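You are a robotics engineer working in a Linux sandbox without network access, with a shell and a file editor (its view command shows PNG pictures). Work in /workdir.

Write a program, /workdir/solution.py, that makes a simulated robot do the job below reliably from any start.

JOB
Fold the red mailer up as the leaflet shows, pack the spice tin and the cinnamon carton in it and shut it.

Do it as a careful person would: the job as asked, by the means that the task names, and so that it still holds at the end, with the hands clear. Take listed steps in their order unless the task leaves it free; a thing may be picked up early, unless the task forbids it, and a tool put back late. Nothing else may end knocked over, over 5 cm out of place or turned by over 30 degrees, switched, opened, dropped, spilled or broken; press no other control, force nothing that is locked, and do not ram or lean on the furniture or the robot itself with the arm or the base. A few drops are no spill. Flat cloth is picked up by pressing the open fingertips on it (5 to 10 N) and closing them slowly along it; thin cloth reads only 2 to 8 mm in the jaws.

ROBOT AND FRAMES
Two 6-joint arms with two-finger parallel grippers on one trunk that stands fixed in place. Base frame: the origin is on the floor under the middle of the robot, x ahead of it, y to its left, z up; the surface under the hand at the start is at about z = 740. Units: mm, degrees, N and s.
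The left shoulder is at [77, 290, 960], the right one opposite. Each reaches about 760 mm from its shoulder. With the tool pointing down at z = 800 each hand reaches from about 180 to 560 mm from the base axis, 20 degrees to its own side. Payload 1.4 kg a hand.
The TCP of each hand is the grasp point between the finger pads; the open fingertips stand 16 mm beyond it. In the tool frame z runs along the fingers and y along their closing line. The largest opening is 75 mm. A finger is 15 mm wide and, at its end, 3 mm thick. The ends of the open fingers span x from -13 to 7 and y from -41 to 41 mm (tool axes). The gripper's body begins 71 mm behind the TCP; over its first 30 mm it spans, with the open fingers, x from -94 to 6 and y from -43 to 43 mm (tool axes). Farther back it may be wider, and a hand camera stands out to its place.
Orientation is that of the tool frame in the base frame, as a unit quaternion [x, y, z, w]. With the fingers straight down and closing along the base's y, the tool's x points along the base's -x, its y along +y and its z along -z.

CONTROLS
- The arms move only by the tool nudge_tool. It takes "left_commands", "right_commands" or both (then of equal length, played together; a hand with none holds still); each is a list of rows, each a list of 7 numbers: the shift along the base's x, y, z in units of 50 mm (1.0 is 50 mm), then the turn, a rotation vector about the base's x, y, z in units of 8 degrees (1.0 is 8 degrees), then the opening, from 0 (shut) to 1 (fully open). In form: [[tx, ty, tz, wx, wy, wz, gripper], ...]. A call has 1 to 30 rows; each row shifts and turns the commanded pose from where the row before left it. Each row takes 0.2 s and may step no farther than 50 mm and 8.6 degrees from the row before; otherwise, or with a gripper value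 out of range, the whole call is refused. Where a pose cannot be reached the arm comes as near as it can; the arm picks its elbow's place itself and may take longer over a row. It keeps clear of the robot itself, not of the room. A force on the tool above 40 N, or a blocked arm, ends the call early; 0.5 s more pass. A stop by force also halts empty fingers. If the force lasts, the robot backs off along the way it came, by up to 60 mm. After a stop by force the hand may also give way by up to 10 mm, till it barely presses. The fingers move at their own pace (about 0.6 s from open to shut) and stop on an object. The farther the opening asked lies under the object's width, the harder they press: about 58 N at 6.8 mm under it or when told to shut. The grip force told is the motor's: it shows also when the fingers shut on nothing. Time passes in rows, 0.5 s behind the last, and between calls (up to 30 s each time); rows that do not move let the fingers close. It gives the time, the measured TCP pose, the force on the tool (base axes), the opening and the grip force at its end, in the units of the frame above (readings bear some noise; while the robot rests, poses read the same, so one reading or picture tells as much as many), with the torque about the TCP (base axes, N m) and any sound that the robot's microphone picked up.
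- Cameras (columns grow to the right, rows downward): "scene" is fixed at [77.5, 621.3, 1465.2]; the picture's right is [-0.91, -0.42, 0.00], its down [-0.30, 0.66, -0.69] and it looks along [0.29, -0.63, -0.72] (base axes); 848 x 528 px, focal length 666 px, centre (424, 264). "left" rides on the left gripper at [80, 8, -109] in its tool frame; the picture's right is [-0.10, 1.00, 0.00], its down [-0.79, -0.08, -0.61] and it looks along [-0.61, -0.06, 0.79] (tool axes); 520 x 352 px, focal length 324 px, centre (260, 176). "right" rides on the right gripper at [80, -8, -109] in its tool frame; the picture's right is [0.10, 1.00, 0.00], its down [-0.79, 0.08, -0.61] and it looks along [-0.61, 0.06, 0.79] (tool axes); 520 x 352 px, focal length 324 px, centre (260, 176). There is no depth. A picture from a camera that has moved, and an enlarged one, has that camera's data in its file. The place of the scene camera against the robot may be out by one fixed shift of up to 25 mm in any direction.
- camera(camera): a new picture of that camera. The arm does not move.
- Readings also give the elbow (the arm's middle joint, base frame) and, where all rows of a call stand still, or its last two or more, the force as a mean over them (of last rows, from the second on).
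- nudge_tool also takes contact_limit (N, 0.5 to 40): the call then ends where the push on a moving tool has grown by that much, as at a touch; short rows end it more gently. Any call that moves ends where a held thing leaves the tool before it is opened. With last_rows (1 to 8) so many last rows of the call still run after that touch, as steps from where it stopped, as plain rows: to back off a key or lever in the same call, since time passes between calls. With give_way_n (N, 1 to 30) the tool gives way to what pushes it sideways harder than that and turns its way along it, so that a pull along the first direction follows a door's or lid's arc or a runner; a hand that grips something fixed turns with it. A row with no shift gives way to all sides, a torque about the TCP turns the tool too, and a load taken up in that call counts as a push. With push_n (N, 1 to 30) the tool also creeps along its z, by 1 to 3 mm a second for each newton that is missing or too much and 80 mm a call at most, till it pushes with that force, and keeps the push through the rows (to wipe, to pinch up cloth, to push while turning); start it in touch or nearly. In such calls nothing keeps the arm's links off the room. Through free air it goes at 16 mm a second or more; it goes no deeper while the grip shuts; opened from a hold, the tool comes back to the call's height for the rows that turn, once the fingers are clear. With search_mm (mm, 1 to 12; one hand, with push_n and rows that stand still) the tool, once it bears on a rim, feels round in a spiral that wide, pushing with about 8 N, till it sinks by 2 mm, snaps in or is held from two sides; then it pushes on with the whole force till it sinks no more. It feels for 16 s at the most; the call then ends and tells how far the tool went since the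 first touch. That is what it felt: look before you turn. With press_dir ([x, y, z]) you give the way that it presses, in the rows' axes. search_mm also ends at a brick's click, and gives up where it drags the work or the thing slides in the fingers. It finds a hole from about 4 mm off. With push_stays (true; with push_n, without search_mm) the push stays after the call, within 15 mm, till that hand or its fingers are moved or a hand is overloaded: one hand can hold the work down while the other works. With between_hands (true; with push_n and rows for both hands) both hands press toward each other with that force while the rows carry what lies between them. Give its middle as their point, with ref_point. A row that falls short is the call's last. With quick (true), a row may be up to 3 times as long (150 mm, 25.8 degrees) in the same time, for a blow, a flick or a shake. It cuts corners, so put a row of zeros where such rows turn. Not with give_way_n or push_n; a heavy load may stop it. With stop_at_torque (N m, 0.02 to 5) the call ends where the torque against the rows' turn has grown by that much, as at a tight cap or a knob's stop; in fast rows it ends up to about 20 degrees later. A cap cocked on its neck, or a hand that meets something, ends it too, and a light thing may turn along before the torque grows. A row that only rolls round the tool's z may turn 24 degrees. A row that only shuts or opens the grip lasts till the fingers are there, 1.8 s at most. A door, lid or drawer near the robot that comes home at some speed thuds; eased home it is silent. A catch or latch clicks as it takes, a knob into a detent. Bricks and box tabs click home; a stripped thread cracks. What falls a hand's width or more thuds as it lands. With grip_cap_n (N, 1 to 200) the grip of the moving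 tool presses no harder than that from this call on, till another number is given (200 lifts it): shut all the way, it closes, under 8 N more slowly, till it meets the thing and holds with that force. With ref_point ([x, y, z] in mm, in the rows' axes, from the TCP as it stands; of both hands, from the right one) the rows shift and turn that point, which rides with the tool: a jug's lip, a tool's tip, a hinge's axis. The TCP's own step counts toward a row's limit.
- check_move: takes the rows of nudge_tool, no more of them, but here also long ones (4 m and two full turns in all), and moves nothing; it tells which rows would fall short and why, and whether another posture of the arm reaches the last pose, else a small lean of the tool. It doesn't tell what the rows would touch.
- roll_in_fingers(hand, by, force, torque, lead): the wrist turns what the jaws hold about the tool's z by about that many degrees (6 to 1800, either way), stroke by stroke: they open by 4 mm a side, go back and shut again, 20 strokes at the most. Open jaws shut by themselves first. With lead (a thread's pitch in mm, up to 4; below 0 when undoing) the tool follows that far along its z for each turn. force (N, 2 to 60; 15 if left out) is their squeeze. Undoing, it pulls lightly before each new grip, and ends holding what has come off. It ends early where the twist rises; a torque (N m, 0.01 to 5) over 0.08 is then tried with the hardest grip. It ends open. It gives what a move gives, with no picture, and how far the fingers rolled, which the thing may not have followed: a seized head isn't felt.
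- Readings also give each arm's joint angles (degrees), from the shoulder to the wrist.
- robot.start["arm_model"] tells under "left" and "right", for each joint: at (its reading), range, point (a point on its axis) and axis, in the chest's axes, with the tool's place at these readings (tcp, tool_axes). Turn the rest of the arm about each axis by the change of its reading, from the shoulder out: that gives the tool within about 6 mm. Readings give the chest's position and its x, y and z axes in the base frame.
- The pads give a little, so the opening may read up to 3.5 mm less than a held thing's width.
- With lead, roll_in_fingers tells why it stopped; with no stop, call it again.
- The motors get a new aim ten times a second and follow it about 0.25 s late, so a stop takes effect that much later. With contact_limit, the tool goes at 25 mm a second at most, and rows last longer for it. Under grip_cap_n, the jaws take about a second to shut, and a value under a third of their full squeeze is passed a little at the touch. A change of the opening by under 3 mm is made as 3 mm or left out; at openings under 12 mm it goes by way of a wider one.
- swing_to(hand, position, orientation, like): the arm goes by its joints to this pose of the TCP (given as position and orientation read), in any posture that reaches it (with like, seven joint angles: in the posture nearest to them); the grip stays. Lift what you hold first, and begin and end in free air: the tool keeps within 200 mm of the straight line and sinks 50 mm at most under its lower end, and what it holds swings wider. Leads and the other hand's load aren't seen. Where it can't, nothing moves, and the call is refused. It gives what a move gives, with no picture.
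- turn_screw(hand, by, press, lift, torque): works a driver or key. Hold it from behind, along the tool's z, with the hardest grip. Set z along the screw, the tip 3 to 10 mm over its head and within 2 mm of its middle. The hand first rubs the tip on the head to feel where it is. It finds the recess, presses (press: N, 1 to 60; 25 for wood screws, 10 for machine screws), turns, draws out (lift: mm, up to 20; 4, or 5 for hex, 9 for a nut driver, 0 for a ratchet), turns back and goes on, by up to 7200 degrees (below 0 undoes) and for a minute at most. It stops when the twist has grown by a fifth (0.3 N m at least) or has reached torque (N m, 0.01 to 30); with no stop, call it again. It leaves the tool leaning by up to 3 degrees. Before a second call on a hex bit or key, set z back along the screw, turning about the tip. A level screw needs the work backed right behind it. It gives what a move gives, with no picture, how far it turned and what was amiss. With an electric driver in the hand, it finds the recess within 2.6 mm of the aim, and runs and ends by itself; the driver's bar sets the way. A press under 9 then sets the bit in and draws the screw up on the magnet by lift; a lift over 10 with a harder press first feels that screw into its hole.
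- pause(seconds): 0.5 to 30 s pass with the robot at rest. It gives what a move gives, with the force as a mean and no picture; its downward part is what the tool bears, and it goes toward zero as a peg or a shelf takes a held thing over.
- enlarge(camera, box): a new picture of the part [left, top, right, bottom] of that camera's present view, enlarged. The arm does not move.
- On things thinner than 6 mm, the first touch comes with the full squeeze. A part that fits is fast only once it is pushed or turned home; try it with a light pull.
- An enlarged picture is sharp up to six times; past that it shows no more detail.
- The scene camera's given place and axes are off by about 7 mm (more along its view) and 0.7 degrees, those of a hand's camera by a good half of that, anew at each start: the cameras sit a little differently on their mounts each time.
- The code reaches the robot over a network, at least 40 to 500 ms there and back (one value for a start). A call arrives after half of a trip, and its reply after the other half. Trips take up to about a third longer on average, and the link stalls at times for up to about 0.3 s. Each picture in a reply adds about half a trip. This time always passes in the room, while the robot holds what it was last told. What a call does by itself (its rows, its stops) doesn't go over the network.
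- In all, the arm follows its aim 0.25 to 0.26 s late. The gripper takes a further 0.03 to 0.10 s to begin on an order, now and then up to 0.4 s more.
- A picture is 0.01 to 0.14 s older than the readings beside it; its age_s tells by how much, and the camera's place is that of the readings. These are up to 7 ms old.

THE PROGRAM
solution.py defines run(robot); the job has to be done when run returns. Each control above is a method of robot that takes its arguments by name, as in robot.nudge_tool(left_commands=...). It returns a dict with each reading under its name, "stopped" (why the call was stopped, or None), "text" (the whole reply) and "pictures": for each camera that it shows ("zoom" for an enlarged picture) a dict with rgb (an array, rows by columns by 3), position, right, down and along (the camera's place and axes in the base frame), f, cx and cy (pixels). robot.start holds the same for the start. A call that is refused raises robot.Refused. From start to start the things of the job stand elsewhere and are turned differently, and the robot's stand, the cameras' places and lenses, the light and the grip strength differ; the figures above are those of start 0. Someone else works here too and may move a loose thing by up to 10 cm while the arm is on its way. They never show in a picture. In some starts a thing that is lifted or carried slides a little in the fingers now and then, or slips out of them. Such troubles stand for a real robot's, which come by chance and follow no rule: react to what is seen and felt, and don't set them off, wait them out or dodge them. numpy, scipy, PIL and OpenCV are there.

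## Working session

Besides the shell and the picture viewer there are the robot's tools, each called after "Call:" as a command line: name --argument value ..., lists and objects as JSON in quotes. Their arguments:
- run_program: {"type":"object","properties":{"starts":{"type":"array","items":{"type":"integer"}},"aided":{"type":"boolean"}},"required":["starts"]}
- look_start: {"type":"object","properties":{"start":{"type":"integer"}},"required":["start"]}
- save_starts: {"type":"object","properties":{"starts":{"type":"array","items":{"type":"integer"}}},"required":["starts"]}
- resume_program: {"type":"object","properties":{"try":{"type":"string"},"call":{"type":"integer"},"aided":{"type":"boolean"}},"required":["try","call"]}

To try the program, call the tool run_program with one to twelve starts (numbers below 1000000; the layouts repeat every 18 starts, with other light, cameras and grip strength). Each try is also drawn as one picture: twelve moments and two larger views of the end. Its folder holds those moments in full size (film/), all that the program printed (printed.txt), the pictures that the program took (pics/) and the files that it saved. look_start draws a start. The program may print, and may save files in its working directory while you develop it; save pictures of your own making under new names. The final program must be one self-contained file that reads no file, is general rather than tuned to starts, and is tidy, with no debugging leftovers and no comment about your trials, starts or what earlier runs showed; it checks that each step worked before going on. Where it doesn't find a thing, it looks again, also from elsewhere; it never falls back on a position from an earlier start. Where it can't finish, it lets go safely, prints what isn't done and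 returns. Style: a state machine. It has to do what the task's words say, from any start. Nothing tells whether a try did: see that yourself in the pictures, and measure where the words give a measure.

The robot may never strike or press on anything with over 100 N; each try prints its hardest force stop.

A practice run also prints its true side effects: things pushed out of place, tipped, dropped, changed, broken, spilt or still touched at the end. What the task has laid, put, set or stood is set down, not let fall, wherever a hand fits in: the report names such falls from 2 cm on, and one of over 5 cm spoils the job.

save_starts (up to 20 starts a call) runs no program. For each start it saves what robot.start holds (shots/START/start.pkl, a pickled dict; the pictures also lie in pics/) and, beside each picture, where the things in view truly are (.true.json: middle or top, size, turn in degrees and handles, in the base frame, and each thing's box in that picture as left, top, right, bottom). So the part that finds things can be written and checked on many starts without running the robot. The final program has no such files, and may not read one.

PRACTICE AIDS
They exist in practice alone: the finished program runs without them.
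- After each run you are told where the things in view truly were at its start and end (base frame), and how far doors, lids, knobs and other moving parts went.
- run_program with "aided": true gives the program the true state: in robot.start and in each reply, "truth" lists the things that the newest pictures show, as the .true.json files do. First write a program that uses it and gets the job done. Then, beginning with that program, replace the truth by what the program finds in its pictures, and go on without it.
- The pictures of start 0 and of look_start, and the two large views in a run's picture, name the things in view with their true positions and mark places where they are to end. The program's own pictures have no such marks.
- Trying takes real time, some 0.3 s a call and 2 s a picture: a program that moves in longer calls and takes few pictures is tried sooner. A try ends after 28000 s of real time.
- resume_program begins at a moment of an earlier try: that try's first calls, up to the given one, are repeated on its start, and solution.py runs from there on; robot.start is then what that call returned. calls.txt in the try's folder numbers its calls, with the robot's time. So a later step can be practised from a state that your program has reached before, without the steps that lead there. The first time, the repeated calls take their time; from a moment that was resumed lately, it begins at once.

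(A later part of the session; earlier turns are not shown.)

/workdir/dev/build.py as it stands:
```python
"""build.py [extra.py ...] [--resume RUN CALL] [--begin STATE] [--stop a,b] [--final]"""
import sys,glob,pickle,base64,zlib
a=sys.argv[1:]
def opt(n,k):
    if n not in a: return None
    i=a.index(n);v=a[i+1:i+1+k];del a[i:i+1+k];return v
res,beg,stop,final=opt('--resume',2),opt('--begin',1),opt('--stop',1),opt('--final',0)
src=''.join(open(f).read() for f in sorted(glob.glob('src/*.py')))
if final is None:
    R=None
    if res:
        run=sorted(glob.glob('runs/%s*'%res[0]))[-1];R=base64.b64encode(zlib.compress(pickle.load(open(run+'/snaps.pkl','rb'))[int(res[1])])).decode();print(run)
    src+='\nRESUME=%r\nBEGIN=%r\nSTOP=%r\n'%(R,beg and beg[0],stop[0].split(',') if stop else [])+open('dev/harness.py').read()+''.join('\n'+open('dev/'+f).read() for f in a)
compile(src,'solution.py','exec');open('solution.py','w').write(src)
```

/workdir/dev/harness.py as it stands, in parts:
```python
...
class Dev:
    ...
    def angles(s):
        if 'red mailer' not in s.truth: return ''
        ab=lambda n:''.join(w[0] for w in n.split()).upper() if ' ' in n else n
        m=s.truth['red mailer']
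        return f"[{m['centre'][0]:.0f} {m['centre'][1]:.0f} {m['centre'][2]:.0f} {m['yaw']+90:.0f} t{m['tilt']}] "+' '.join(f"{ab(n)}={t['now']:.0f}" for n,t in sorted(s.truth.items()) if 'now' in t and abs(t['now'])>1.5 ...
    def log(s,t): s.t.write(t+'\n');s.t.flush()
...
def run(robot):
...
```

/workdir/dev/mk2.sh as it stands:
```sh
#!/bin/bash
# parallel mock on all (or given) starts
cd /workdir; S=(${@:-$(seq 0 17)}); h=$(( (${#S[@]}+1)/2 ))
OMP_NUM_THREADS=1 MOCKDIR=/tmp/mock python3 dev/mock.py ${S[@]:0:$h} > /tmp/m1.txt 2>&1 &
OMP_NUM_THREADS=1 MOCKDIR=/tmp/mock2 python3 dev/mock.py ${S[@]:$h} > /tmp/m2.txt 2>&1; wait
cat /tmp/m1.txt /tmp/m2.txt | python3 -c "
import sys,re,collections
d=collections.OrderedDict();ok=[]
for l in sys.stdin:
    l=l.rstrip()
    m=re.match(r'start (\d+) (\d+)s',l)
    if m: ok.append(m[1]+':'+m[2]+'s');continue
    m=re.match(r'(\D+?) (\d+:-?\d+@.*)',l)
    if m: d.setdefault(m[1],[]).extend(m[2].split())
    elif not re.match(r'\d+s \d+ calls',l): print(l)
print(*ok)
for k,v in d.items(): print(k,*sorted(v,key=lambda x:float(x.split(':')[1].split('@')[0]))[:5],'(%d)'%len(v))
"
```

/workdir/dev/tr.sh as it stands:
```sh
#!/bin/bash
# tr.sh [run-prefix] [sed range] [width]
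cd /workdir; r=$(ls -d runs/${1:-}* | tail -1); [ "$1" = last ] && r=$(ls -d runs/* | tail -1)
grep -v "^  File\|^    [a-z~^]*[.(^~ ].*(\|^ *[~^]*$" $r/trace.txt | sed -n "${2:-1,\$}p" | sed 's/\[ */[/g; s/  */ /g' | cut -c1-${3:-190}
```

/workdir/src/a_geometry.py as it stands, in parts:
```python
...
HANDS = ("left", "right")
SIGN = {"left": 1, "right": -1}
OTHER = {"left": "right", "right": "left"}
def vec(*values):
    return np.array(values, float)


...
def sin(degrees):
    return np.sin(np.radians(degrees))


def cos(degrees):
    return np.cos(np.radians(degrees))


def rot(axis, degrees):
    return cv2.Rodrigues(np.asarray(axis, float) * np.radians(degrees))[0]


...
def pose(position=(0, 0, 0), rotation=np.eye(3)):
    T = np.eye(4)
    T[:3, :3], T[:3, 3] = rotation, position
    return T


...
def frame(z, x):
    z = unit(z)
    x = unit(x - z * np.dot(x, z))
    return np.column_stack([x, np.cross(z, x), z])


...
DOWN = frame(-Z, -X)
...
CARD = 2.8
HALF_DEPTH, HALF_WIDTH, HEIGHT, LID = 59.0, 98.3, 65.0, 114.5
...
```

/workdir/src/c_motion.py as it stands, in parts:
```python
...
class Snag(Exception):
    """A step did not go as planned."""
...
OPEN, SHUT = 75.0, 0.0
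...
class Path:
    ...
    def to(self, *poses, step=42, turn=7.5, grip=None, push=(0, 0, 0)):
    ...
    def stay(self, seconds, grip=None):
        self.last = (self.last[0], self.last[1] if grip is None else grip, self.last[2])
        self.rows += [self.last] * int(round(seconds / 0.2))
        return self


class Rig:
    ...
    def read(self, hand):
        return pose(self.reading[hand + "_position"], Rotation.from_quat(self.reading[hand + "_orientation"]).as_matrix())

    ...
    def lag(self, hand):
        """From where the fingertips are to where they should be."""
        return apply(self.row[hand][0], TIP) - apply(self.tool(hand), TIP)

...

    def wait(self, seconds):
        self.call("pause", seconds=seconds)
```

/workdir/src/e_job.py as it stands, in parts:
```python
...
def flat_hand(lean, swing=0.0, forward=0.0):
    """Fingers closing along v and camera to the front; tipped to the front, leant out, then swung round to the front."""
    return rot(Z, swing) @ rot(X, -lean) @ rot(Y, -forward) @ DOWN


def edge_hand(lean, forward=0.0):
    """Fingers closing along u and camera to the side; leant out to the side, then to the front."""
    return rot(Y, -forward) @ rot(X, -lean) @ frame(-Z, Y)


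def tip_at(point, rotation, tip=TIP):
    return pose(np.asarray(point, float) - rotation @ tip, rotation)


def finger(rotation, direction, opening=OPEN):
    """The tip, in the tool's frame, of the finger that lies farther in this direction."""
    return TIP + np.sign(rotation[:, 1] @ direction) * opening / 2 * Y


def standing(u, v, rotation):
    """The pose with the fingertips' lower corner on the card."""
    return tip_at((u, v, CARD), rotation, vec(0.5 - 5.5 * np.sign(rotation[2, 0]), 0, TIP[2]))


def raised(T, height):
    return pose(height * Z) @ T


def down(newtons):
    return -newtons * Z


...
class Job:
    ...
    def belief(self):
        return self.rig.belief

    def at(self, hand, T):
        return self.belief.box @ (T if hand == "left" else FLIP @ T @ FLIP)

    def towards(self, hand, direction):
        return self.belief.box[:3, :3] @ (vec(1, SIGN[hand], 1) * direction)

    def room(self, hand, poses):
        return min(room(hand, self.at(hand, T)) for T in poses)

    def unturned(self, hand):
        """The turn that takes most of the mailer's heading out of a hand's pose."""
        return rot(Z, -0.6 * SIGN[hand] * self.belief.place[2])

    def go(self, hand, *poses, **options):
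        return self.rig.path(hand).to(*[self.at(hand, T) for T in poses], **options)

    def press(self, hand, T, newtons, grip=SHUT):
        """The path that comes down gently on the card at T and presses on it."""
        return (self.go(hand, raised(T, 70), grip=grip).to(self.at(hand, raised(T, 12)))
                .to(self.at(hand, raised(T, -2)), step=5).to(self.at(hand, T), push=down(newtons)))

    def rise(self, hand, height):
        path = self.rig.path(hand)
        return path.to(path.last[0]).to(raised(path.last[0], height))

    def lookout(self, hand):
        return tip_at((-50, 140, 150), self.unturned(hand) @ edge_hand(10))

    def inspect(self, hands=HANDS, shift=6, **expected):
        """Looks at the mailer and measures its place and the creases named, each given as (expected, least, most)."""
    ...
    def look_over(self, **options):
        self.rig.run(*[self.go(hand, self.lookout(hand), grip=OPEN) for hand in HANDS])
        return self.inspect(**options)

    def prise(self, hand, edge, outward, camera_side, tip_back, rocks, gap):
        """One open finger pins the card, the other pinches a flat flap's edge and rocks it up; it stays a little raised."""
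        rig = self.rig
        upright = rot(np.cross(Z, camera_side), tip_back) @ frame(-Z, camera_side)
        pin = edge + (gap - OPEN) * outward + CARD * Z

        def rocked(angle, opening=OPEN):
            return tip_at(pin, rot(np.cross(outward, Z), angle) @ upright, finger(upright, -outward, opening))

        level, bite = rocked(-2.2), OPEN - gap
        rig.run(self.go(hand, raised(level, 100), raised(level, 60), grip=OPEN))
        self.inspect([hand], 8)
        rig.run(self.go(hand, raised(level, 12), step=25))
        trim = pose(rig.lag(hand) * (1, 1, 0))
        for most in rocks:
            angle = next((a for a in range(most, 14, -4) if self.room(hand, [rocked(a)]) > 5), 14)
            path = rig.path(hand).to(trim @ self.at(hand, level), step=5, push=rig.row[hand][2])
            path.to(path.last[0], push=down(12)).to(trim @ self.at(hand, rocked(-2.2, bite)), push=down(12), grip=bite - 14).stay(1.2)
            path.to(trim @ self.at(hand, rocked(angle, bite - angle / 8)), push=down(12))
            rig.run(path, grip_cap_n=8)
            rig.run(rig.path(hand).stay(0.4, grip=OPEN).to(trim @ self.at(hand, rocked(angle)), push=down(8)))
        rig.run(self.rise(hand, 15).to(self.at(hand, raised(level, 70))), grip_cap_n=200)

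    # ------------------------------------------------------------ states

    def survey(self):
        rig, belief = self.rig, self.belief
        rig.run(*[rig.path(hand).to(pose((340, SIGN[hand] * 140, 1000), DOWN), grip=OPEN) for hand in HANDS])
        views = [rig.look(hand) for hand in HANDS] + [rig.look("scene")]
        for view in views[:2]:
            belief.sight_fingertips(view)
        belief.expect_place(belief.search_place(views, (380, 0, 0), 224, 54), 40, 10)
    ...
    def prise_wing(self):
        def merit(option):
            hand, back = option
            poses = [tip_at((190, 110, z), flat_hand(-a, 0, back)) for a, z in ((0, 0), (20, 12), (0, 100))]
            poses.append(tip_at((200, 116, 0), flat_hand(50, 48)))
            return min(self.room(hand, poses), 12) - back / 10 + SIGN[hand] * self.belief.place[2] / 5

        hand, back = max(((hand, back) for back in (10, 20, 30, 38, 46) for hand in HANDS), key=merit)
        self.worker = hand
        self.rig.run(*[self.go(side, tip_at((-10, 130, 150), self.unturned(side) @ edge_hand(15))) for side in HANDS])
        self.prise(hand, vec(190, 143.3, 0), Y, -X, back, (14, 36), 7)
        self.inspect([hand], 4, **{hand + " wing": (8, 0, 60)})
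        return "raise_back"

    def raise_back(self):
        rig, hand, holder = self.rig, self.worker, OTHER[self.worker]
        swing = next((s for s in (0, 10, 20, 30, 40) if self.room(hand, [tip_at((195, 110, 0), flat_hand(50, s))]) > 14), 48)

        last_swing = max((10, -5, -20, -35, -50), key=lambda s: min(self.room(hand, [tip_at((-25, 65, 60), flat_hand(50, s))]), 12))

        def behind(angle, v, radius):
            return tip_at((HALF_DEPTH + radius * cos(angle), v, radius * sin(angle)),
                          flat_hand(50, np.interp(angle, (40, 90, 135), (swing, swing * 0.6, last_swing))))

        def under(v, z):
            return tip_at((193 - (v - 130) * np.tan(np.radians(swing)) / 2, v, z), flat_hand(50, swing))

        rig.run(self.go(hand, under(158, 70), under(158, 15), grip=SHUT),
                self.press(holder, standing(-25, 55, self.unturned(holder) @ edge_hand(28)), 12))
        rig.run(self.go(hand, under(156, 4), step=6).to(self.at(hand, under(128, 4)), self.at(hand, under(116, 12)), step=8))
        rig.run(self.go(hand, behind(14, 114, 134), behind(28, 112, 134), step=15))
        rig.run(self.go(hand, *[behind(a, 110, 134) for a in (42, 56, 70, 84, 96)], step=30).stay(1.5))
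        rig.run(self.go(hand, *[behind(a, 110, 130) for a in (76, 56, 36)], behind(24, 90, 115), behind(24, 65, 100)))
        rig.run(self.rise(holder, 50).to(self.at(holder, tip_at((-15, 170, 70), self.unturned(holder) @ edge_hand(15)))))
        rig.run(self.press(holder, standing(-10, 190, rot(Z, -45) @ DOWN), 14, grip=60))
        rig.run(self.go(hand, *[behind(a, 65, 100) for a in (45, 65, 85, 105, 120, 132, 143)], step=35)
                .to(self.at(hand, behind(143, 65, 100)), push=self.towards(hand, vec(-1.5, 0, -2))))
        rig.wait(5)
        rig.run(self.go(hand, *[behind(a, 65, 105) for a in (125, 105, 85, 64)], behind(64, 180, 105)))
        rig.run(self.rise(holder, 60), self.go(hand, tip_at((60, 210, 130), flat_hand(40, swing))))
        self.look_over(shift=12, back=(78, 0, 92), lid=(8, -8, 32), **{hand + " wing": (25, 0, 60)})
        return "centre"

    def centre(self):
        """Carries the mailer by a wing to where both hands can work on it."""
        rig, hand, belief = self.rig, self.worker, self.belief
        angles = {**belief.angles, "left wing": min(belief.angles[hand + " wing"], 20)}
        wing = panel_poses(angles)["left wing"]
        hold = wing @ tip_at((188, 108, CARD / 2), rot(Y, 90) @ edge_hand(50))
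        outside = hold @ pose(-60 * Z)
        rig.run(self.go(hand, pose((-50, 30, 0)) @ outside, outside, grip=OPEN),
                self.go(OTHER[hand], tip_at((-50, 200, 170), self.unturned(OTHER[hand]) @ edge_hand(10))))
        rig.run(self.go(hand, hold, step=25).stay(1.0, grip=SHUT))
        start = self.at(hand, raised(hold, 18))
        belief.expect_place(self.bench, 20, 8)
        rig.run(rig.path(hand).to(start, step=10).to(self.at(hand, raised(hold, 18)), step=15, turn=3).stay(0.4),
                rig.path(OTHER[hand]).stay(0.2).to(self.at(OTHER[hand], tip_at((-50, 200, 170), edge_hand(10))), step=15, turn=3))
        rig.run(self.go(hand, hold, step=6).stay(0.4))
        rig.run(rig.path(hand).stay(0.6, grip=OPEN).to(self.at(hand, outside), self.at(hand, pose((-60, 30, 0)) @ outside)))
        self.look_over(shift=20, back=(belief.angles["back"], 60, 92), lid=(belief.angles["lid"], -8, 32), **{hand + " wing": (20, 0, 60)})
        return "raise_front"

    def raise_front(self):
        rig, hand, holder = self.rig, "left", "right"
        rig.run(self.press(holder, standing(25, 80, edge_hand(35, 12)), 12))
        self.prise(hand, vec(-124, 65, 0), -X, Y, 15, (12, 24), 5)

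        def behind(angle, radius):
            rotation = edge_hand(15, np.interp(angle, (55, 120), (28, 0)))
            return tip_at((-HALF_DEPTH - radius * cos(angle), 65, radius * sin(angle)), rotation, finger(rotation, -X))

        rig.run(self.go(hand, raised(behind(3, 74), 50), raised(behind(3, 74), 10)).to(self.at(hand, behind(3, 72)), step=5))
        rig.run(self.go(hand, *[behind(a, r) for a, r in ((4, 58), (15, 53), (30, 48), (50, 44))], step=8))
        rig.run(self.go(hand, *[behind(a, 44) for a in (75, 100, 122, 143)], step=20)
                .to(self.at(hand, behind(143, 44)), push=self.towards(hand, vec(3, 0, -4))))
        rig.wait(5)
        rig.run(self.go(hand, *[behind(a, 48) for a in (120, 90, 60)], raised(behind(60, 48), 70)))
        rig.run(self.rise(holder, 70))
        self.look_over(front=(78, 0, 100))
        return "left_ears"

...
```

```bash
cd /workdir && python3 - <<'E'
p='src/e_job.py';s=open(p).read()
a=s.index('    def raise_back(self):');b=s.index('    def centre(self):')
s=s[:a]+'''    def raise_back(self):
        """The lower open finger slides under the raised wing and swings the lid and the back wall up."""
        rig, hand, holder = self.rig, self.worker, OTHER[self.worker]
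        fan = next((f for f in (0, 10, 20, 30, 40) if self.room(hand, [tip_at((195, 100, 32), flat_hand(56, 0, f))]) > 12), 48)

        def scoop(angle, v, z=0):
            rotation = rot(Y, -0.35 * angle) @ flat_hand(56, 0, fan * (1 - angle / 130))
            return tip_at((HALF_DEPTH + 133 * cos(angle), v, z + 133 * sin(angle)), rotation, finger(rotation, -Z))

        rig.run(self.go(hand, scoop(0, 156, 70), scoop(0, 156, 15), grip=OPEN),
                self.press(holder, standing(-25, 55, self.unturned(holder) @ edge_hand(28)), 14))
        rig.run(self.go(hand, scoop(0, 154, 3), step=5).to(self.at(hand, scoop(0, 130, 3)), self.at(hand, scoop(0, 102, 6)), step=8))
        rig.run(self.go(hand, scoop(8, 96), scoop(18, 90), scoop(30, 85), step=12))
        rig.run(self.go(hand, *[scoop(a, 85) for a in (45, 60, 72, 84, 94)], step=30).stay(1.5))
        rig.run(self.go(hand, *[scoop(a, 85) for a in (76, 56, 36)], scoop(36, 170)))
        rig.run(self.rise(holder, 60), self.go(hand, tip_at((90, 190, 150), flat_hand(40, 20))))
        self.look_over(shift=12, back=(45, 0, 72), lid=(5, -8, 32), **{hand + " wing": (20, 0, 60)})
        return "crease_back"

    def crease_back(self):
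        """Bends the back wall over to its stop for a while, so that it stays nearly upright."""
        rig, hand, holder = self.rig, self.worker, OTHER[self.worker]
        first = self.belief.angles["back"] - 18

        def behind(angle, v=65, swings=None):
            swing = np.interp(angle, (first, 135), swings or (first_swing, last_swing))
            return tip_at((HALF_DEPTH + 100 * cos(angle), v, 100 * sin(angle)), flat_hand(50, swing))

        first_swing = max((0, 15, 30, 45), key=lambda s: min(self.room(hand, [behind(first, v, (s, s)) for v in (65, 175)]), 12))
        last_swing = max((10, -5, -20, -35, -50), key=lambda s: min(self.room(hand, [behind(145, 65, (s, s))]), 12))
        rig.run(self.go(hand, tip_at((50, 190, 140), flat_hand(30, first_swing)), behind(first, 175), grip=SHUT),
                self.press(holder, standing(-10, 190, rot(Z, -45) @ DOWN), 14, grip=60))
        rig.run(self.go(hand, behind(first), *[behind(a) for a in (65, 85, 105, 120, 132, 143)], step=35)
                .to(self.at(hand, behind(143)), push=self.towards(hand, vec(-1.5, 0, -2))))
        rig.wait(5)
        rig.run(self.go(hand, *[behind(a) for a in (125, 105, 85, 64)], behind(64, 180)))
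        rig.run(self.rise(holder, 60), self.go(hand, tip_at((60, 210, 130), flat_hand(40, first_swing))))
        self.look_over(shift=12, back=(78, 0, 92), lid=(8, -8, 32), **{hand + " wing": (25, 0, 60)})
        return "centre"

'''+s[b:]
s=s.replace("poses.append(tip_at((200, 116, 0), flat_hand(50, 48)))","poses.append(tip_at((195, 100, 32), flat_hand(56, 0, 48)))")
open(p,'w').write(s)
E
python3 dev/build.py --stop left_ears; dev/mk2.sh
```

```text
start 13 sol.Snag: the left hand cannot reach [608. 204. 886.] in ['step', 'raise_back', 'run', 'aims']
start 16 sol.Snag: the right hand cannot reach [464.  11. 902.] in ['step', 'raise_back', 'run', 'aims']
0:117s 1:120s 2:117s 3:117s 4:119s 5:119s 6:119s 7:117s 8:120s 9:119s 10:122s 11:119s 12:120s 14:117s 15:117s 17:120s
raise_back right cinnamon carton 1:2@16 9:2@16 6:6@16 (3)
raise_back right leaflet 16:-3@16 2:6@16 (2)
raise_back/look_over left plate 2:11@21 (1)
crease_back left plate 2:-18@24 10:4@24 (2)
crease_back/look_over left plate 2:-1@29 (1)
raise_back left spice tin 3:1@16 4:3@16 10:5@16 (3)
raise_back left leaflet 7:10@16 14:10@16 (2)
crease_back right plate 14:-10@24 7:-5@24 (2)
prise_wing/prise right reach 11:8@11 (1)
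prise_wing/prise left reach 12:9@11 14:11@11 (2)
```

```bash
cd /workdir && python3 - <<'E'
p='src/e_job.py';s=open(p).read()
a=s.index('        def merit(option):');b=s.index("        self.rig.run(*[self.go(side, tip_at((-10, 130, 150)")
s=s[:a]+'''        hand = min(HANDS, key=lambda side: np.linalg.norm(self.at(side, pose((190, 143, 0)))[:2, 3] - (77, SIGN[side] * 290)))
        back = max((10, 20, 30, 38, 46), key=lambda b: min(self.room(hand, [tip_at((190, 110, 12), flat_hand(-a, 0, b)) for a in (0, 26)]), 12))
        self.worker = hand
'''+s[b:]
s=s.replace("flat_hand(56, 0,","flat_hand(54, 0,")
open(p,'w').write(s)
E
python3 dev/build.py --stop left_ears; dev/mk2.sh
```

```text
0:117s 1:120s 2:121s 3:117s 4:119s 5:120s 6:120s 7:119s 8:120s 9:119s 10:122s 11:119s 12:120s 13:118s 14:120s 15:118s 16:127s 17:120s
raise_back right cinnamon carton 1:4@16 9:5@16 13:7@16 6:8@16 (4)
raise_back left spice tin 3:2@16 4:4@16 10:7@16 (3)
crease_back left plate 16:2@24 10:4@24 (2)
prise_wing/prise left reach 12:9@11 (1)
prise_wing/prise right reach 13:8@11 (1)
crease_back left reach 16:10@25 (1)
crease_back/look_over left plate 16:5@29 (1)
centre left plate 16:4@33 (1)
```

Call:
run_program --starts '[0]' --aided true

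```text
start 0: the program ran to its end; ended at 21 s after 11 calls; force stops 1, the hardest at 40 N; side effects: none; picture: runs/020_start0/film.png
truly, at the start (base frame, mm): red mailer middle [329.0, -13.0, 741.0], turned -80.0 degrees; spice tin middle [394.0, 370.0, 750.0], turned -121.0 degrees; red mailer inside top [333.0, -12.0, 743.0], turned -80.0 degrees; cinnamon carton middle [460.0, -387.0, 750.0], turned -71.0 degrees; red mailer left outer wall middle [307.0, 116.0, 741.0], turned to -0.0 degrees (shut 90.0, open 0.0); red mailer left wall top middle [301.0, 152.0, 741.0], turned to 0.0 degrees (shut 90.0, open 0.0); red mailer left inner wall middle [295.0, 186.0, 741.0], turned to 0.0 degrees (shut 90.0, open 0.0); red mailer left back ear middle [398.0, 122.0, 741.0], turned to 0.0 degrees (shut 90.0, open 0.0); red mailer left front ear middle [220.0, 92.0, 741.0], turned to -0.0 degrees (shut 90.0, open 0.0); red mailer right outer wall middle [351.0, -142.0, 741.0], turned to -0.0 degrees (shut 90.0, open 0.0); red mailer right front ear middle [260.0, -148.0, 741.0], turned to -0.0 degrees (shut 90.0, open 0.0); red mailer right wall top middle [357.0, -177.0, 741.0], turned to 0.0 degrees (shut 90.0, open 0.0); red mailer right inner wall middle [363.0, -212.0, 741.0], turned to 0.0 degrees (shut 90.0, open 0.0); red mailer front wall middle [239.0, -28.0, 741.0], turned to 0.0 degrees (shut 90.0, open 0.0); red mailer back wall middle [420.0, 2.0, 741.0], turned to -0.0 degrees (shut 90.0, open 0.0); red mailer right back ear middle [438.0, -117.0, 741.0], turned to 0.0 degrees (shut 90.0, open 0.0)
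truly, at the end (base frame, mm): red mailer middle [332.0, -11.0, 742.0], turned -80.0 degrees; spice tin middle [394.0, 370.0, 750.0], turned -121.0 degrees; red mailer inside top [336.0, -10.0, 743.0], turned -80.0 degrees; red mailer left lid wing middle [493.0, 129.0, 743.0], turned to 3.9 degrees (shut 90.0, open 0.0); red mailer left back ear middle [401.0, 124.0, 742.0], turned to 0.2 degrees (shut 90.0, open 0.0); red mailer lid middle [511.0, 19.0, 741.0], turned to 0.0 degrees (shut 90.0, open 0.0); red mailer tuck flap middle [596.0, 34.0, 742.0], turned to 0.5 degrees (shut 90.0, open 0.0); red mailer back wall middle [423.0, 5.0, 742.0], turned to -0.0 degrees (shut 90.0, open 0.0); red mailer right outer wall middle [354.0, -140.0, 742.0], turned to -0.0 degrees (shut 90.0, open 0.0); red mailer right front ear middle [263.0, -145.0, 742.0], turned to -0.0 degrees (shut 90.0, open 0.0); red mailer left outer wall middle [311.0, 119.0, 742.0], turned to 0.0 degrees (shut 90.0, open 0.0); red mailer left wall top middle [305.0, 154.0, 742.0], turned to -0.0 degrees (shut 90.0, open 0.0); red mailer right back ear middle [441.0, -115.0, 742.0], turned to 0.0 degrees (shut 90.0, open 0.0); red mailer left inner wall middle [299.0, 189.0, 742.0], turned to -0.0 degrees (shut 90.0, open 0.0); red mailer front wall middle [242.0, -26.0, 742.0], turned to 0.0 degrees (shut 90.0, open 0.0); red mailer right lid wing middle [530.0, -90.0, 742.0], turned to 0.2 degrees (shut 90.0, open 0.0)
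truly, parts that move: red mailer left outer wall turns from 90 (shut) to 0 (open) degrees: -0 at the start, -0 to -0 on the way, 0 at the end; red mailer left wall top turns from 90 (shut) to 0 (open) degrees: 0 at the start, 0 to 0 on the way, -0 at the end; red mailer left inner wall turns from 90 (shut) to 0 (open) degrees: 0 at the start, 0 to 0 on the way, -0 at the end; red mailer left back ear turns from 90 (shut) to 0 (open) degrees: 0 at the start, 0 to 0.2 on the way, 0.2 at the end; red mailer left front ear turns from 90 (shut) to 0 (open) degrees: -0 at the start, -0 to -0 on the way, -0 at the end; red mailer right outer wall turns from 90 (shut) to 0 (open) degrees: -0 at the start, -0 to -0 on the way, -0 at the end; red mailer right front ear turns from 90 (shut) to 0 (open) degrees: -0 at the start, -0 to -0 on the way, -0 at the end; red mailer right wall top turns from 90 (shut) to 0 (open) degrees: 0 at the start, 0 to 0 on the way, 0 at the end
<run_path>.Snag: a move ended early: stopped in row 11 (left hand): the force on the tool passed its limit at 40 N (the readings are from after the stop); the c in ['step', 'prise_wing', 'prise', 'run']
```

```bash
cd /workdir && dev/tr.sh last '21,$' 170 2>/dev/null | grep -v " camera "
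```

```text
--- end @11
```

```bash
cd /workdir && dev/tr.sh last '13,20' 330 2>/dev/null | grep -v " camera "; sed -n '8,12p' runs/020_start0/calls.txt | cut -c1-300
```

```text
 fit 0.94/60 [333.8 -16.4 9.3] 
 8 12.3 prise l:[188 113 14] lag[2 0 -1] F[0 0 2] w75 [329 -13 741 10 t0] 
 9 16.8 prise l:[186 109 11] lag[7 -1 -1] F[-3 4 15] w59 [330 -11 742 10 t0] LLW=18
 10 18.3 prise l:[187 117 15] lag[5 -5 -3] F[1 -2 10] w75 [331 -12 742 10 t0] LLW=3
 11 21.1 prise l:[189 113 5] lag[3 -12 16] F[1 -1 0] w58 <stopped:stopped in row 11 (left hand): the force on the tool passed its limit at 40 N (the readings are from after the stop); the commanded pose is now the measured one> [332 -11 742 10 t0] LLW=4
Traceback (most recent call last):
<run_path>.Snag: a move ended early: stopped in row 11 (left hand): the force on the tool passed its limit at 40 N (the readings are from after the stop); the commanded pose is now the measured one
8 12.3 s nudge_tool
9 16.8 s nudge_tool
10 18.3 s nudge_tool
11 21.1 s nudge_tool
```

```bash
cd /workdir && cat > dev/x3.py <<'E'
def prise2(self,hand,edge,outward,camera_side,tip_back,most,gap,bias,cap,N):
    rig=self.rig
    upright=rot(np.cross(Z,camera_side),tip_back)@frame(-Z,camera_side);pin=edge+(gap-OPEN)*outward+CARD*Z
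    def rocked(angle,opening=OPEN): return tip_at(pin,rot(np.cross(outward,Z),angle)@upright,finger(upright,-outward,opening))
    level,bite=rocked(bias),OPEN-gap
    rig.run(self.go(hand,raised(level,100),raised(level,60),grip=OPEN));self.inspect([hand],8)
    rig.run(self.go(hand,raised(level,12),step=25));trim=pose(rig.lag(hand)*(1,1,0))
    angle=next((a for a in range(most,14,-4) if self.room(hand,[rocked(a)])>5),14)
    DEV.log(f'## {hand} {edge} bias {bias} cap {cap} N {N} angle {angle}')
    try:
        path=rig.path(hand).to(trim@self.at(hand,level),step=5)
        path.to(path.last[0],push=down(N)).to(trim@self.at(hand,rocked(bias,bite)),push=down(N),grip=bite-16).stay(1.0)
        rig.run(path,grip_cap_n=cap)
        for a in (12,angle*.66,angle): rig.run(rig.path(hand).to(trim@self.at(hand,rocked(a,bite-a/10)),push=down(N),turn=5))
        rig.run(rig.path(hand).stay(1.5).stay(.4,grip=OPEN).to(trim@self.at(hand,rocked(angle)),push=down(6)))
    except Snag as e: DEV.log(str(e)[:80])
    rig.run(self.rise(hand,15).to(self.at(hand,raised(level,70))),grip_cap_n=200)
    rig.run(self.go(hand,self.lookout(hand)))
def xp(self):
    self.rig.run(*[self.go(side,self.lookout(side)) for side in HANDS])
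    for hand,bias,cap in(('left',-1.2,6),('right',-1.2,4)):
        back=max((10,20,30,38,46),key=lambda b:min(self.room(hand,[tip_at((190,110,12),flat_hand(-a,0,b)) for a in(0,26)]),12))
        self.rig.run(self.go(OTHER[hand],tip_at((-40,220,150),edge_hand(10))))
        if self.room(hand,[tip_at((190,110,12),flat_hand(-20,0,back))])>3: prise2(self,hand,vec(190,143.3,0),Y,-X,back,40,6,bias,cap,12)
        prise2(self,hand,vec(0,233.3,0),Y,-X,10,40,5,bias,cap,12)
Job.prise_wing=xp
E
python3 dev/build.py x3.py; dev/mk2.sh 3 11
```

```text
xp/prise2 right reach 3:7@34
3:91s 11:92s
```

Call:
run_program --starts '[3,11]' --aided true

```text
start 3: the program ran to its end; ended at 65 s after 32 calls; force stops 0; side effects: none; picture: runs/021_start3/film.png
truly, at the start (base frame, mm): red mailer middle [373.0, 64.0, 741.0], turned -92.0 degrees; spice tin middle [556.0, 281.0, 750.0], turned -125.0 degrees; red mailer inside top [377.0, 64.0, 743.0], turned -92.0 degrees; cinnamon carton middle [507.0, -249.0, 750.0], turned 164.0 degrees; red mailer left wall top middle [381.0, 231.0, 741.0], turned to 0.0 degrees (shut 90.0, open 0.0); red mailer left outer wall middle [379.0, 195.0, 741.0], turned to -0.0 degrees (shut 90.0, open 0.0); red mailer left inner wall middle [382.0, 266.0, 741.0], turned to 0.0 degrees (shut 90.0, open 0.0); red mailer left front ear middle [289.0, 189.0, 741.0], turned to -0.0 degrees (shut 90.0, open 0.0); red mailer left back ear middle [469.0, 181.0, 741.0], turned to 0.0 degrees (shut 90.0, open 0.0); red mailer right front ear middle [278.0, -53.0, 741.0], turned to -0.0 degrees (shut 90.0, open 0.0); red mailer front wall middle [282.0, 68.0, 741.0], turned to 0.0 degrees (shut 90.0, open 0.0); red mailer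 right wall top middle [366.0, -103.0, 741.0], turned to 0.0 degrees (shut 90.0, open 0.0); red mailer right outer wall middle [368.0, -67.0, 741.0], turned to -0.0 degrees (shut 90.0, open 0.0); red mailer right inner wall middle [365.0, -138.0, 741.0], turned to 0.0 degrees (shut 90.0, open 0.0); red mailer back wall middle [465.0, 60.0, 741.0], turned to -0.0 degrees (shut 90.0, open 0.0); red mailer left lid wing middle [560.0, 167.0, 741.0], turned to 0.0 degrees (shut 90.0, open 0.0)
truly, at the end (base frame, mm): red mailer middle [374.0, 65.0, 742.0], turned -92.0 degrees; spice tin middle [556.0, 281.0, 750.0], turned -125.0 degrees; red mailer inside top [378.0, 65.0, 743.0], turned -92.0 degrees; cinnamon carton middle [507.0, -249.0, 750.0], turned 164.0 degrees; red mailer right lid wing middle [553.0, -51.0, 742.0], turned to 0.4 degrees (shut 90.0, open 0.0); red mailer right back ear middle [460.0, -59.0, 742.0], turned to 0.1 degrees (shut 90.0, open 0.0); red mailer lid middle [556.0, 60.0, 741.0], turned to 0.0 degrees (shut 90.0, open 0.0); red mailer tuck flap middle [642.0, 57.0, 742.0], turned to 0.2 degrees (shut 90.0, open 0.0); red mailer back wall middle [466.0, 63.0, 742.0], turned to -0.0 degrees (shut 90.0, open 0.0); red mailer left inner wall middle [381.0, 267.0, 747.0], turned to 9.9 degrees (shut 90.0, open 0.0); red mailer left wall top middle [380.0, 232.0, 742.0], turned to -0.8 degrees (shut 90.0, open 0.0); red mailer left outer wall middle [378.0, 196.0, 742.0], turned to 0.1 degrees (shut 90.0, open 0.0); red mailer right outer wall middle [370.0, -65.0, 742.0], turned to 0.0 degrees (shut 90.0, open 0.0); red mailer right wall top middle [369.0, -101.0, 742.0], turned to -0.0 degrees (shut 90.0, open 0.0); red mailer left front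 ear middle [288.0, 190.0, 742.0], turned to 0.0 degrees (shut 90.0, open 0.0); red mailer right inner wall middle [368.0, -137.0, 742.0], turned to -0.0 degrees (shut 90.0, open 0.0)
truly, parts that move: red mailer left wall top turns from 90 (shut) to 0 (open) degrees: 0 at the start, -0.9 to 11.8 on the way, -0.8 at the end; red mailer left outer wall turns from 90 (shut) to 0 (open) degrees: -0 at the start, -0.1 to 0.1 on the way, 0.1 at the end; red mailer left inner wall turns from 90 (shut) to 0 (open) degrees: 0 at the start, -0.1 to 17.3 on the way, 9.9 at the end; red mailer left front ear turns from 90 (shut) to 0 (open) degrees: -0 at the start, -0 to -0 on the way, 0 at the end; red mailer left back ear turns from 90 (shut) to 0 (open) degrees: 0 at the start, 0 to 0.1 on the way, 0.1 at the end; red mailer right front ear turns from 90 (shut) to 0 (open) degrees: -0 at the start, -0 to -0 on the way, 0 at the end; red mailer front wall turns from 90 (shut) to 0 (open) degrees: 0 at the start, 0 to 0 on the way, 0 at the end; red mailer right wall top turns from 90 (shut) to 0 (open) degrees: 0 at the start, 0 to 0 on the way, -0 at the end
<run_path>.Snag: a move ended early: stopped in row 1 (right hand): the held thing left the tool; the commanded pose is now the measured one in ['step', 'xp', 'prise2', 'run']

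start 11: the program ran to its end; ended at 86 s after 44 calls; force stops 0; side effects: none; picture: runs/021_start11/film.png
truly, at the start (base frame, mm): red mailer middle [355.0, 101.0, 741.0], turned -99.0 degrees; spice tin middle [597.0, 328.0, 750.0], turned 117.0 degrees; red mailer inside top [359.0, 100.0, 743.0], turned -99.0 degrees; cinnamon carton middle [456.0, -301.0, 750.0], turned 80.0 degrees; red mailer left inner wall middle [388.0, 300.0, 741.0], turned to 0.0 degrees (shut 90.0, open 0.0); red mailer left wall top middle [382.0, 265.0, 741.0], turned to 0.0 degrees (shut 90.0, open 0.0); red mailer left front ear middle [286.0, 235.0, 741.0], turned to -0.0 degrees (shut 90.0, open 0.0); red mailer left outer wall middle [376.0, 230.0, 741.0], turned to -0.0 degrees (shut 90.0, open 0.0); red mailer right inner wall middle [322.0, -99.0, 741.0], turned to 0.0 degrees (shut 90.0, open 0.0); red mailer left back ear middle [464.0, 206.0, 741.0], turned to 0.0 degrees (shut 90.0, open 0.0)
truly, at the end (base frame, mm): red mailer middle [357.0, 100.0, 742.0], turned -98.0 degrees; spice tin middle [597.0, 328.0, 750.0], turned 117.0 degrees; red mailer inside top [361.0, 99.0, 743.0], turned -98.0 degrees; cinnamon carton middle [456.0, -301.0, 750.0], turned 80.0 degrees; red mailer left inner wall middle [384.0, 299.0, 749.0], turned to 14.6 degrees (shut 90.0, open 0.0); red mailer right front ear middle [251.0, -8.0, 742.0], turned to 0.0 degrees (shut 90.0, open 0.0); red mailer right outer wall middle [339.0, -30.0, 742.0], turned to 0.1 degrees (shut 90.0, open 0.0); red mailer right wall top middle [334.0, -65.0, 742.0], turned to -0.9 degrees (shut 90.0, open 0.0); red mailer right inner wall middle [330.0, -99.0, 749.0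], turned to 14.7 degrees (shut 90.0, open 0.0); red mailer left wall top middle [379.0, 265.0, 742.0], turned to -0.9 degrees (shut 90.0, open 0.0); red mailer left outer wall middle [374.0, 230.0, 742.0], turned to 0.1 degrees (shut 90.0, open 0.0); red mailer left front ear middle [283.0, 232.0, 742.0], turned to 0.1 degrees (shut 90.0, open 0.0); red mailer front wall middle [266.0, 112.0, 742.0], turned to 0.0 degrees (shut 90.0, open 0.0); red mailer right back ear middle [430.0, -32.0, 742.0], turned to 0.1 degrees (shut 90.0, open 0.0); red mailer left back ear middle [462.0, 208.0, 742.0], turned to 0.1 degrees (shut 90.0, open 0.0); red mailer back wall middle [447.0, 88.0, 742.0], turned to -0.0 degrees (shut 90.0, open 0.0)
truly, parts that move: red mailer left inner wall turns from 90 (shut) to 0 (open) degrees: 0 at the start, 0 to 36.7 on the way, 14.6 at the end; red mailer left wall top turns from 90 (shut) to 0 (open) degrees: 0 at the start, -1 to 14.5 on the way, -0.9 at the end; red mailer left front ear turns from 90 (shut) to 0 (open) degrees: -0 at the start, -0 to 0.1 on the way, 0.1 at the end; red mailer left outer wall turns from 90 (shut) to 0 (open) degrees: -0 at the start, -0.1 to 0.1 on the way, 0.1 at the end; red mailer right inner wall turns from 90 (shut) to 0 (open) degrees: 0 at the start, 0 to 37.3 on the way, 14.7 at the end; red mailer left back ear turns from 90 (shut) to 0 (open) degrees: 0 at the start, 0 to 0.1 on the way, 0.1 at the end; red mailer right wall top turns from 90 (shut) to 0 (open) degrees: 0 at the start, -0.9 to 5.5 on the way, -0.9 at the end; red mailer front wall turns from 90 (shut) to 0 (open) degrees: 0 at the start, 0 to 0.1 on the way, 0 at the end
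```

```bash
cd /workdir && for r in 021_start3 021_start11; do dev/tr.sh $r '10,$' 200 | grep -A6 "^##" | grep -v "^--" | sed 's/^ *[0-9]* [0-9.]* prise2 .:\[[^]]*\]//; s/\[[0-9 -]*t0\]//' | tr '\n' '|' | sed 's/|##/\n##/g'; echo; done
```

```text
## left [190. 143.3 0. ] bias -1.2 cap 6 N 12 angle 40| lag[3 -3 0] F[-4 1 16] w65  | lag[3 -2 0] F[-8 3 15] w64  LLW=16| lag[2 0 1] F[-7 4 14] w53  LLW=10| lag[2 -1 1] F[0 1 12] w53  LLW=10| lag[1 -6 -6] F[2 -2 7] w74  LLW=10| lag[0 0 4] F[5 -1 -1] w75  LLW=10
## left [0. 233.3 0. ] bias -1.2 cap 6 N 12 angle 40| lag[7 1 0] F[0 2 14] w69  LLW=10| lag[7 2 0] F[-1 2 12] w68  LIW=7 LLW=10 LWT=7| lag[6 2 -1] F[-3 1 13] w65  LIW=17 LLW=10 LWT=12| lag[6 3 3] F[3 -1 9] w52  LIW=10 LLW=10| lag[5 -2 -3] F[2 -3 4] w74  LIW=10 LLW=10| lag[0 0 0] F[3 0 -1] w75  LIW=10 LLW=10
## right [190. 143.3 0. ] bias -1.2 cap 4 N 12 angle 40| lag[-11 6 -4] F[1 1 0] w54 <stopped:stopped in row 12 (right hand): the held thing left the tool; the commanded pose is now the measured one>  LIW=10 L|a move ended early: stopped in row 12 (right hand): the held thing left the tool| lag[-7 3 68] F[-1 -1 1] w51 <stopped:stopped in row 1 (right hand): the held thing left the tool; the commanded pose is now the measured one>  LIW=10 L|Traceback (most recent call last):| try: job.work(state)|<run_path>.Snag: a move ended early: stopped in row 1 (right hand): the held thing left the tool; the commanded pose is now the measured one|
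## left [190. 143.3 0. ] bias -1.2 cap 6 N 12 angle 40| lag[4 -1 2] F[-1 1 13] w67  | lag[3 3 3] F[-7 3 13] w52  | lag[3 3 4] F[-7 3 13] w52  | lag[2 1 5] F[-7 4 12] w52  | lag[2 -4 -2] F[3 -2 6] w74  | lag[3 1 4] F[9 -1 0] w75  
## left [0. 233.3 0. ] bias -1.2 cap 6 N 12 angle 40| lag[2 -1 1] F[1 2 12] w68  | lag[1 1 1] F[3 3 11] w68  LIW=7 LWT=7| lag[1 2 0] F[1 2 11] w65  LIW=15 LWT=14| lag[1 1 1] F[-2 2 11] w59  LIW=37 LWT=6| lag[0 -2 -2] F[3 -2 2] w74  LIW=15| lag[0 0 0] F[-4 -2 -1] w74  LIW=15
## right [190. 143.3 0. ] bias -1.2 cap 4 N 12 angle 32| lag[-3 2 0] F[-5 -5 15] w53  LIW=15| lag[-10 2 2] F[-1 0 0] w52 <stopped:stopped in row 1 (right hand): the held thing left the tool; the commanded pose is now the measured one>  LIW=15|a move ended early: stopped in row 1 (right hand): the held thing left the tool;| lag[5 2 7] F[-3 -3 -2] w52  LIW=15| lag[6 3 6] F[2 1 -1] w52  LIW=15| lag[7 2 4] F[0 0 2] w75  LIW=15
## right [0. 233.3 0. ] bias -1.2 cap 4 N 12 angle 40| lag[10 1 0] F[-1 -3 17] w64  LIW=15| lag[9 -1 0] F[-1 -4 15] w64  LIW=15 RIW=10 RWT=3| lag[8 -1 -1] F[0 -4 14] w61  LIW=15 RIW=23 RWT=6| lag[8 -2 -2] F[-1 -3 13] w60  LIW=15 RIW=37 RWT=5| lag[7 2 -5] F[0 1 8] w74  LIW=15 RIW=15| lag[7 2 5] F[3 2 -1] w75  LIW=15 RIW=15|
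```

```bash
cd /workdir && python3 - <<'E'
p='src/e_job.py';s=open(p).read()
a=s.index('    def prise(self');b=s.index('    # ------------------------------------------------------------ states')
s=s[:a]+'''    def prise(self, hand, flap, edge, outward, camera_side, tip_back, most):
        """One open finger pins the card, the other pinches a flat flap's edge and rocks it up; it stays a little raised."""
        rig, gap = self.rig, 6
        upright = rot(np.cross(Z, camera_side), tip_back) @ frame(-Z, camera_side)
        pin, bite = edge + (gap - OPEN) * outward + CARD * Z, OPEN - gap

        def rocked(angle, opening=OPEN):
            return tip_at(pin, rot(np.cross(outward, Z), angle) @ upright, finger(upright, -outward, opening) + 4 * X)

        most = next((a for a in range(most, 16, -4) if self.room(hand, [rocked(a)]) > 5), 16)
        rig.run(self.go(hand, raised(rocked(0), 100), raised(rocked(0), 60), grip=OPEN))
        self.inspect([hand], 8)
        for attempt in range(5):
            rig.run(self.go(hand, raised(rocked(-2), 12), step=25))
            trim = pose(rig.lag(hand) * (1, 1, 0))
            for level, angle in ((-2.2 - 0.8 * (attempt % 2), 20), (-1.0, most)):
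                def pinching(tilt, opening):
                    return trim @ self.at(hand, rocked(tilt, opening))

                path = rig.path(hand).to(pinching(level, OPEN), step=5, push=rig.row[hand][2])
                path.to(path.last[0], push=down(12)).to(pinching(level, bite), push=down(12), grip=bite - 3).stay(0.8)
                path.to(pinching(0.5, bite), push=down(12), grip=bite - 22, turn=1.5)
                path.to(pinching(angle, bite - angle / 8), push=down(12)).stay(0.2)
                rig.try_run(path, grip_cap_n=7)
                rig.try_run(rig.path(hand).stay(0.4, grip=OPEN).to(pinching(angle / 2, OPEN), push=down(6)))
            rig.run(self.rise(hand, 15).to(self.at(hand, raised(rocked(0), 60))), grip_cap_n=200)
            self.inspect([hand], 4, **{flap: (6, 0, 60)})
            if self.belief.angles[flap] > 7:
                return
        raise Snag(f"the {flap} does not come off the table")

'''+s[b:]
s=s.replace('''        self.prise(hand, vec(190, 143.3, 0), Y, -X, back, (14, 36), 7)
        self.inspect([hand], 4, **{hand + " wing": (8, 0, 60)})
''','''        self.prise(hand, hand + " wing", vec(190, 143.3, 0), Y, -X, back, 40)
''').replace("self.prise(hand, vec(-124, 65, 0), -X, Y, 15, (12, 24), 5)",'self.prise(hand, "front", vec(-124, 65, 0), -X, Y, 15, 28)')
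open(p,'w').write(s)
p='src/c_motion.py';s=open(p).read()
s=s.replace('''    def wait(self''','''    def try_run(self, *paths, **options):
        """Plays the paths, and tells whether they ran to their end."""
        try:
            self.run(*paths, **options)
        except Snag:
            return False
        return True

    def wait(self''')
open(p,'w').write(s)
E
sed -i 's/f"<{k}:{v}> "/XX/; s/t+=f.<{k}:{v}> ./t+=f"<{k}:{str(v)[:75]}> "/' dev/harness.py; grep -n "k}:" dev/harness.py; python3 dev/build.py --stop right_wall; dev/mk2.sh 0 13
```

```text
23:                if v and('sound' in k or 'hear' in k or 'reach' in k or k=='stopped'): t+=f"<{k}:{str(v)[:75]}> "
start 0 sol.Snag: the left wing does not come off the table in ['step', 'prise_wing', 'prise']
start 13 sol.Snag: the right wing does not come off the table in ['step', 'prise_wing', 'prise']

prise_wing/prise/try_run right reach 13:3@37 (1)
```

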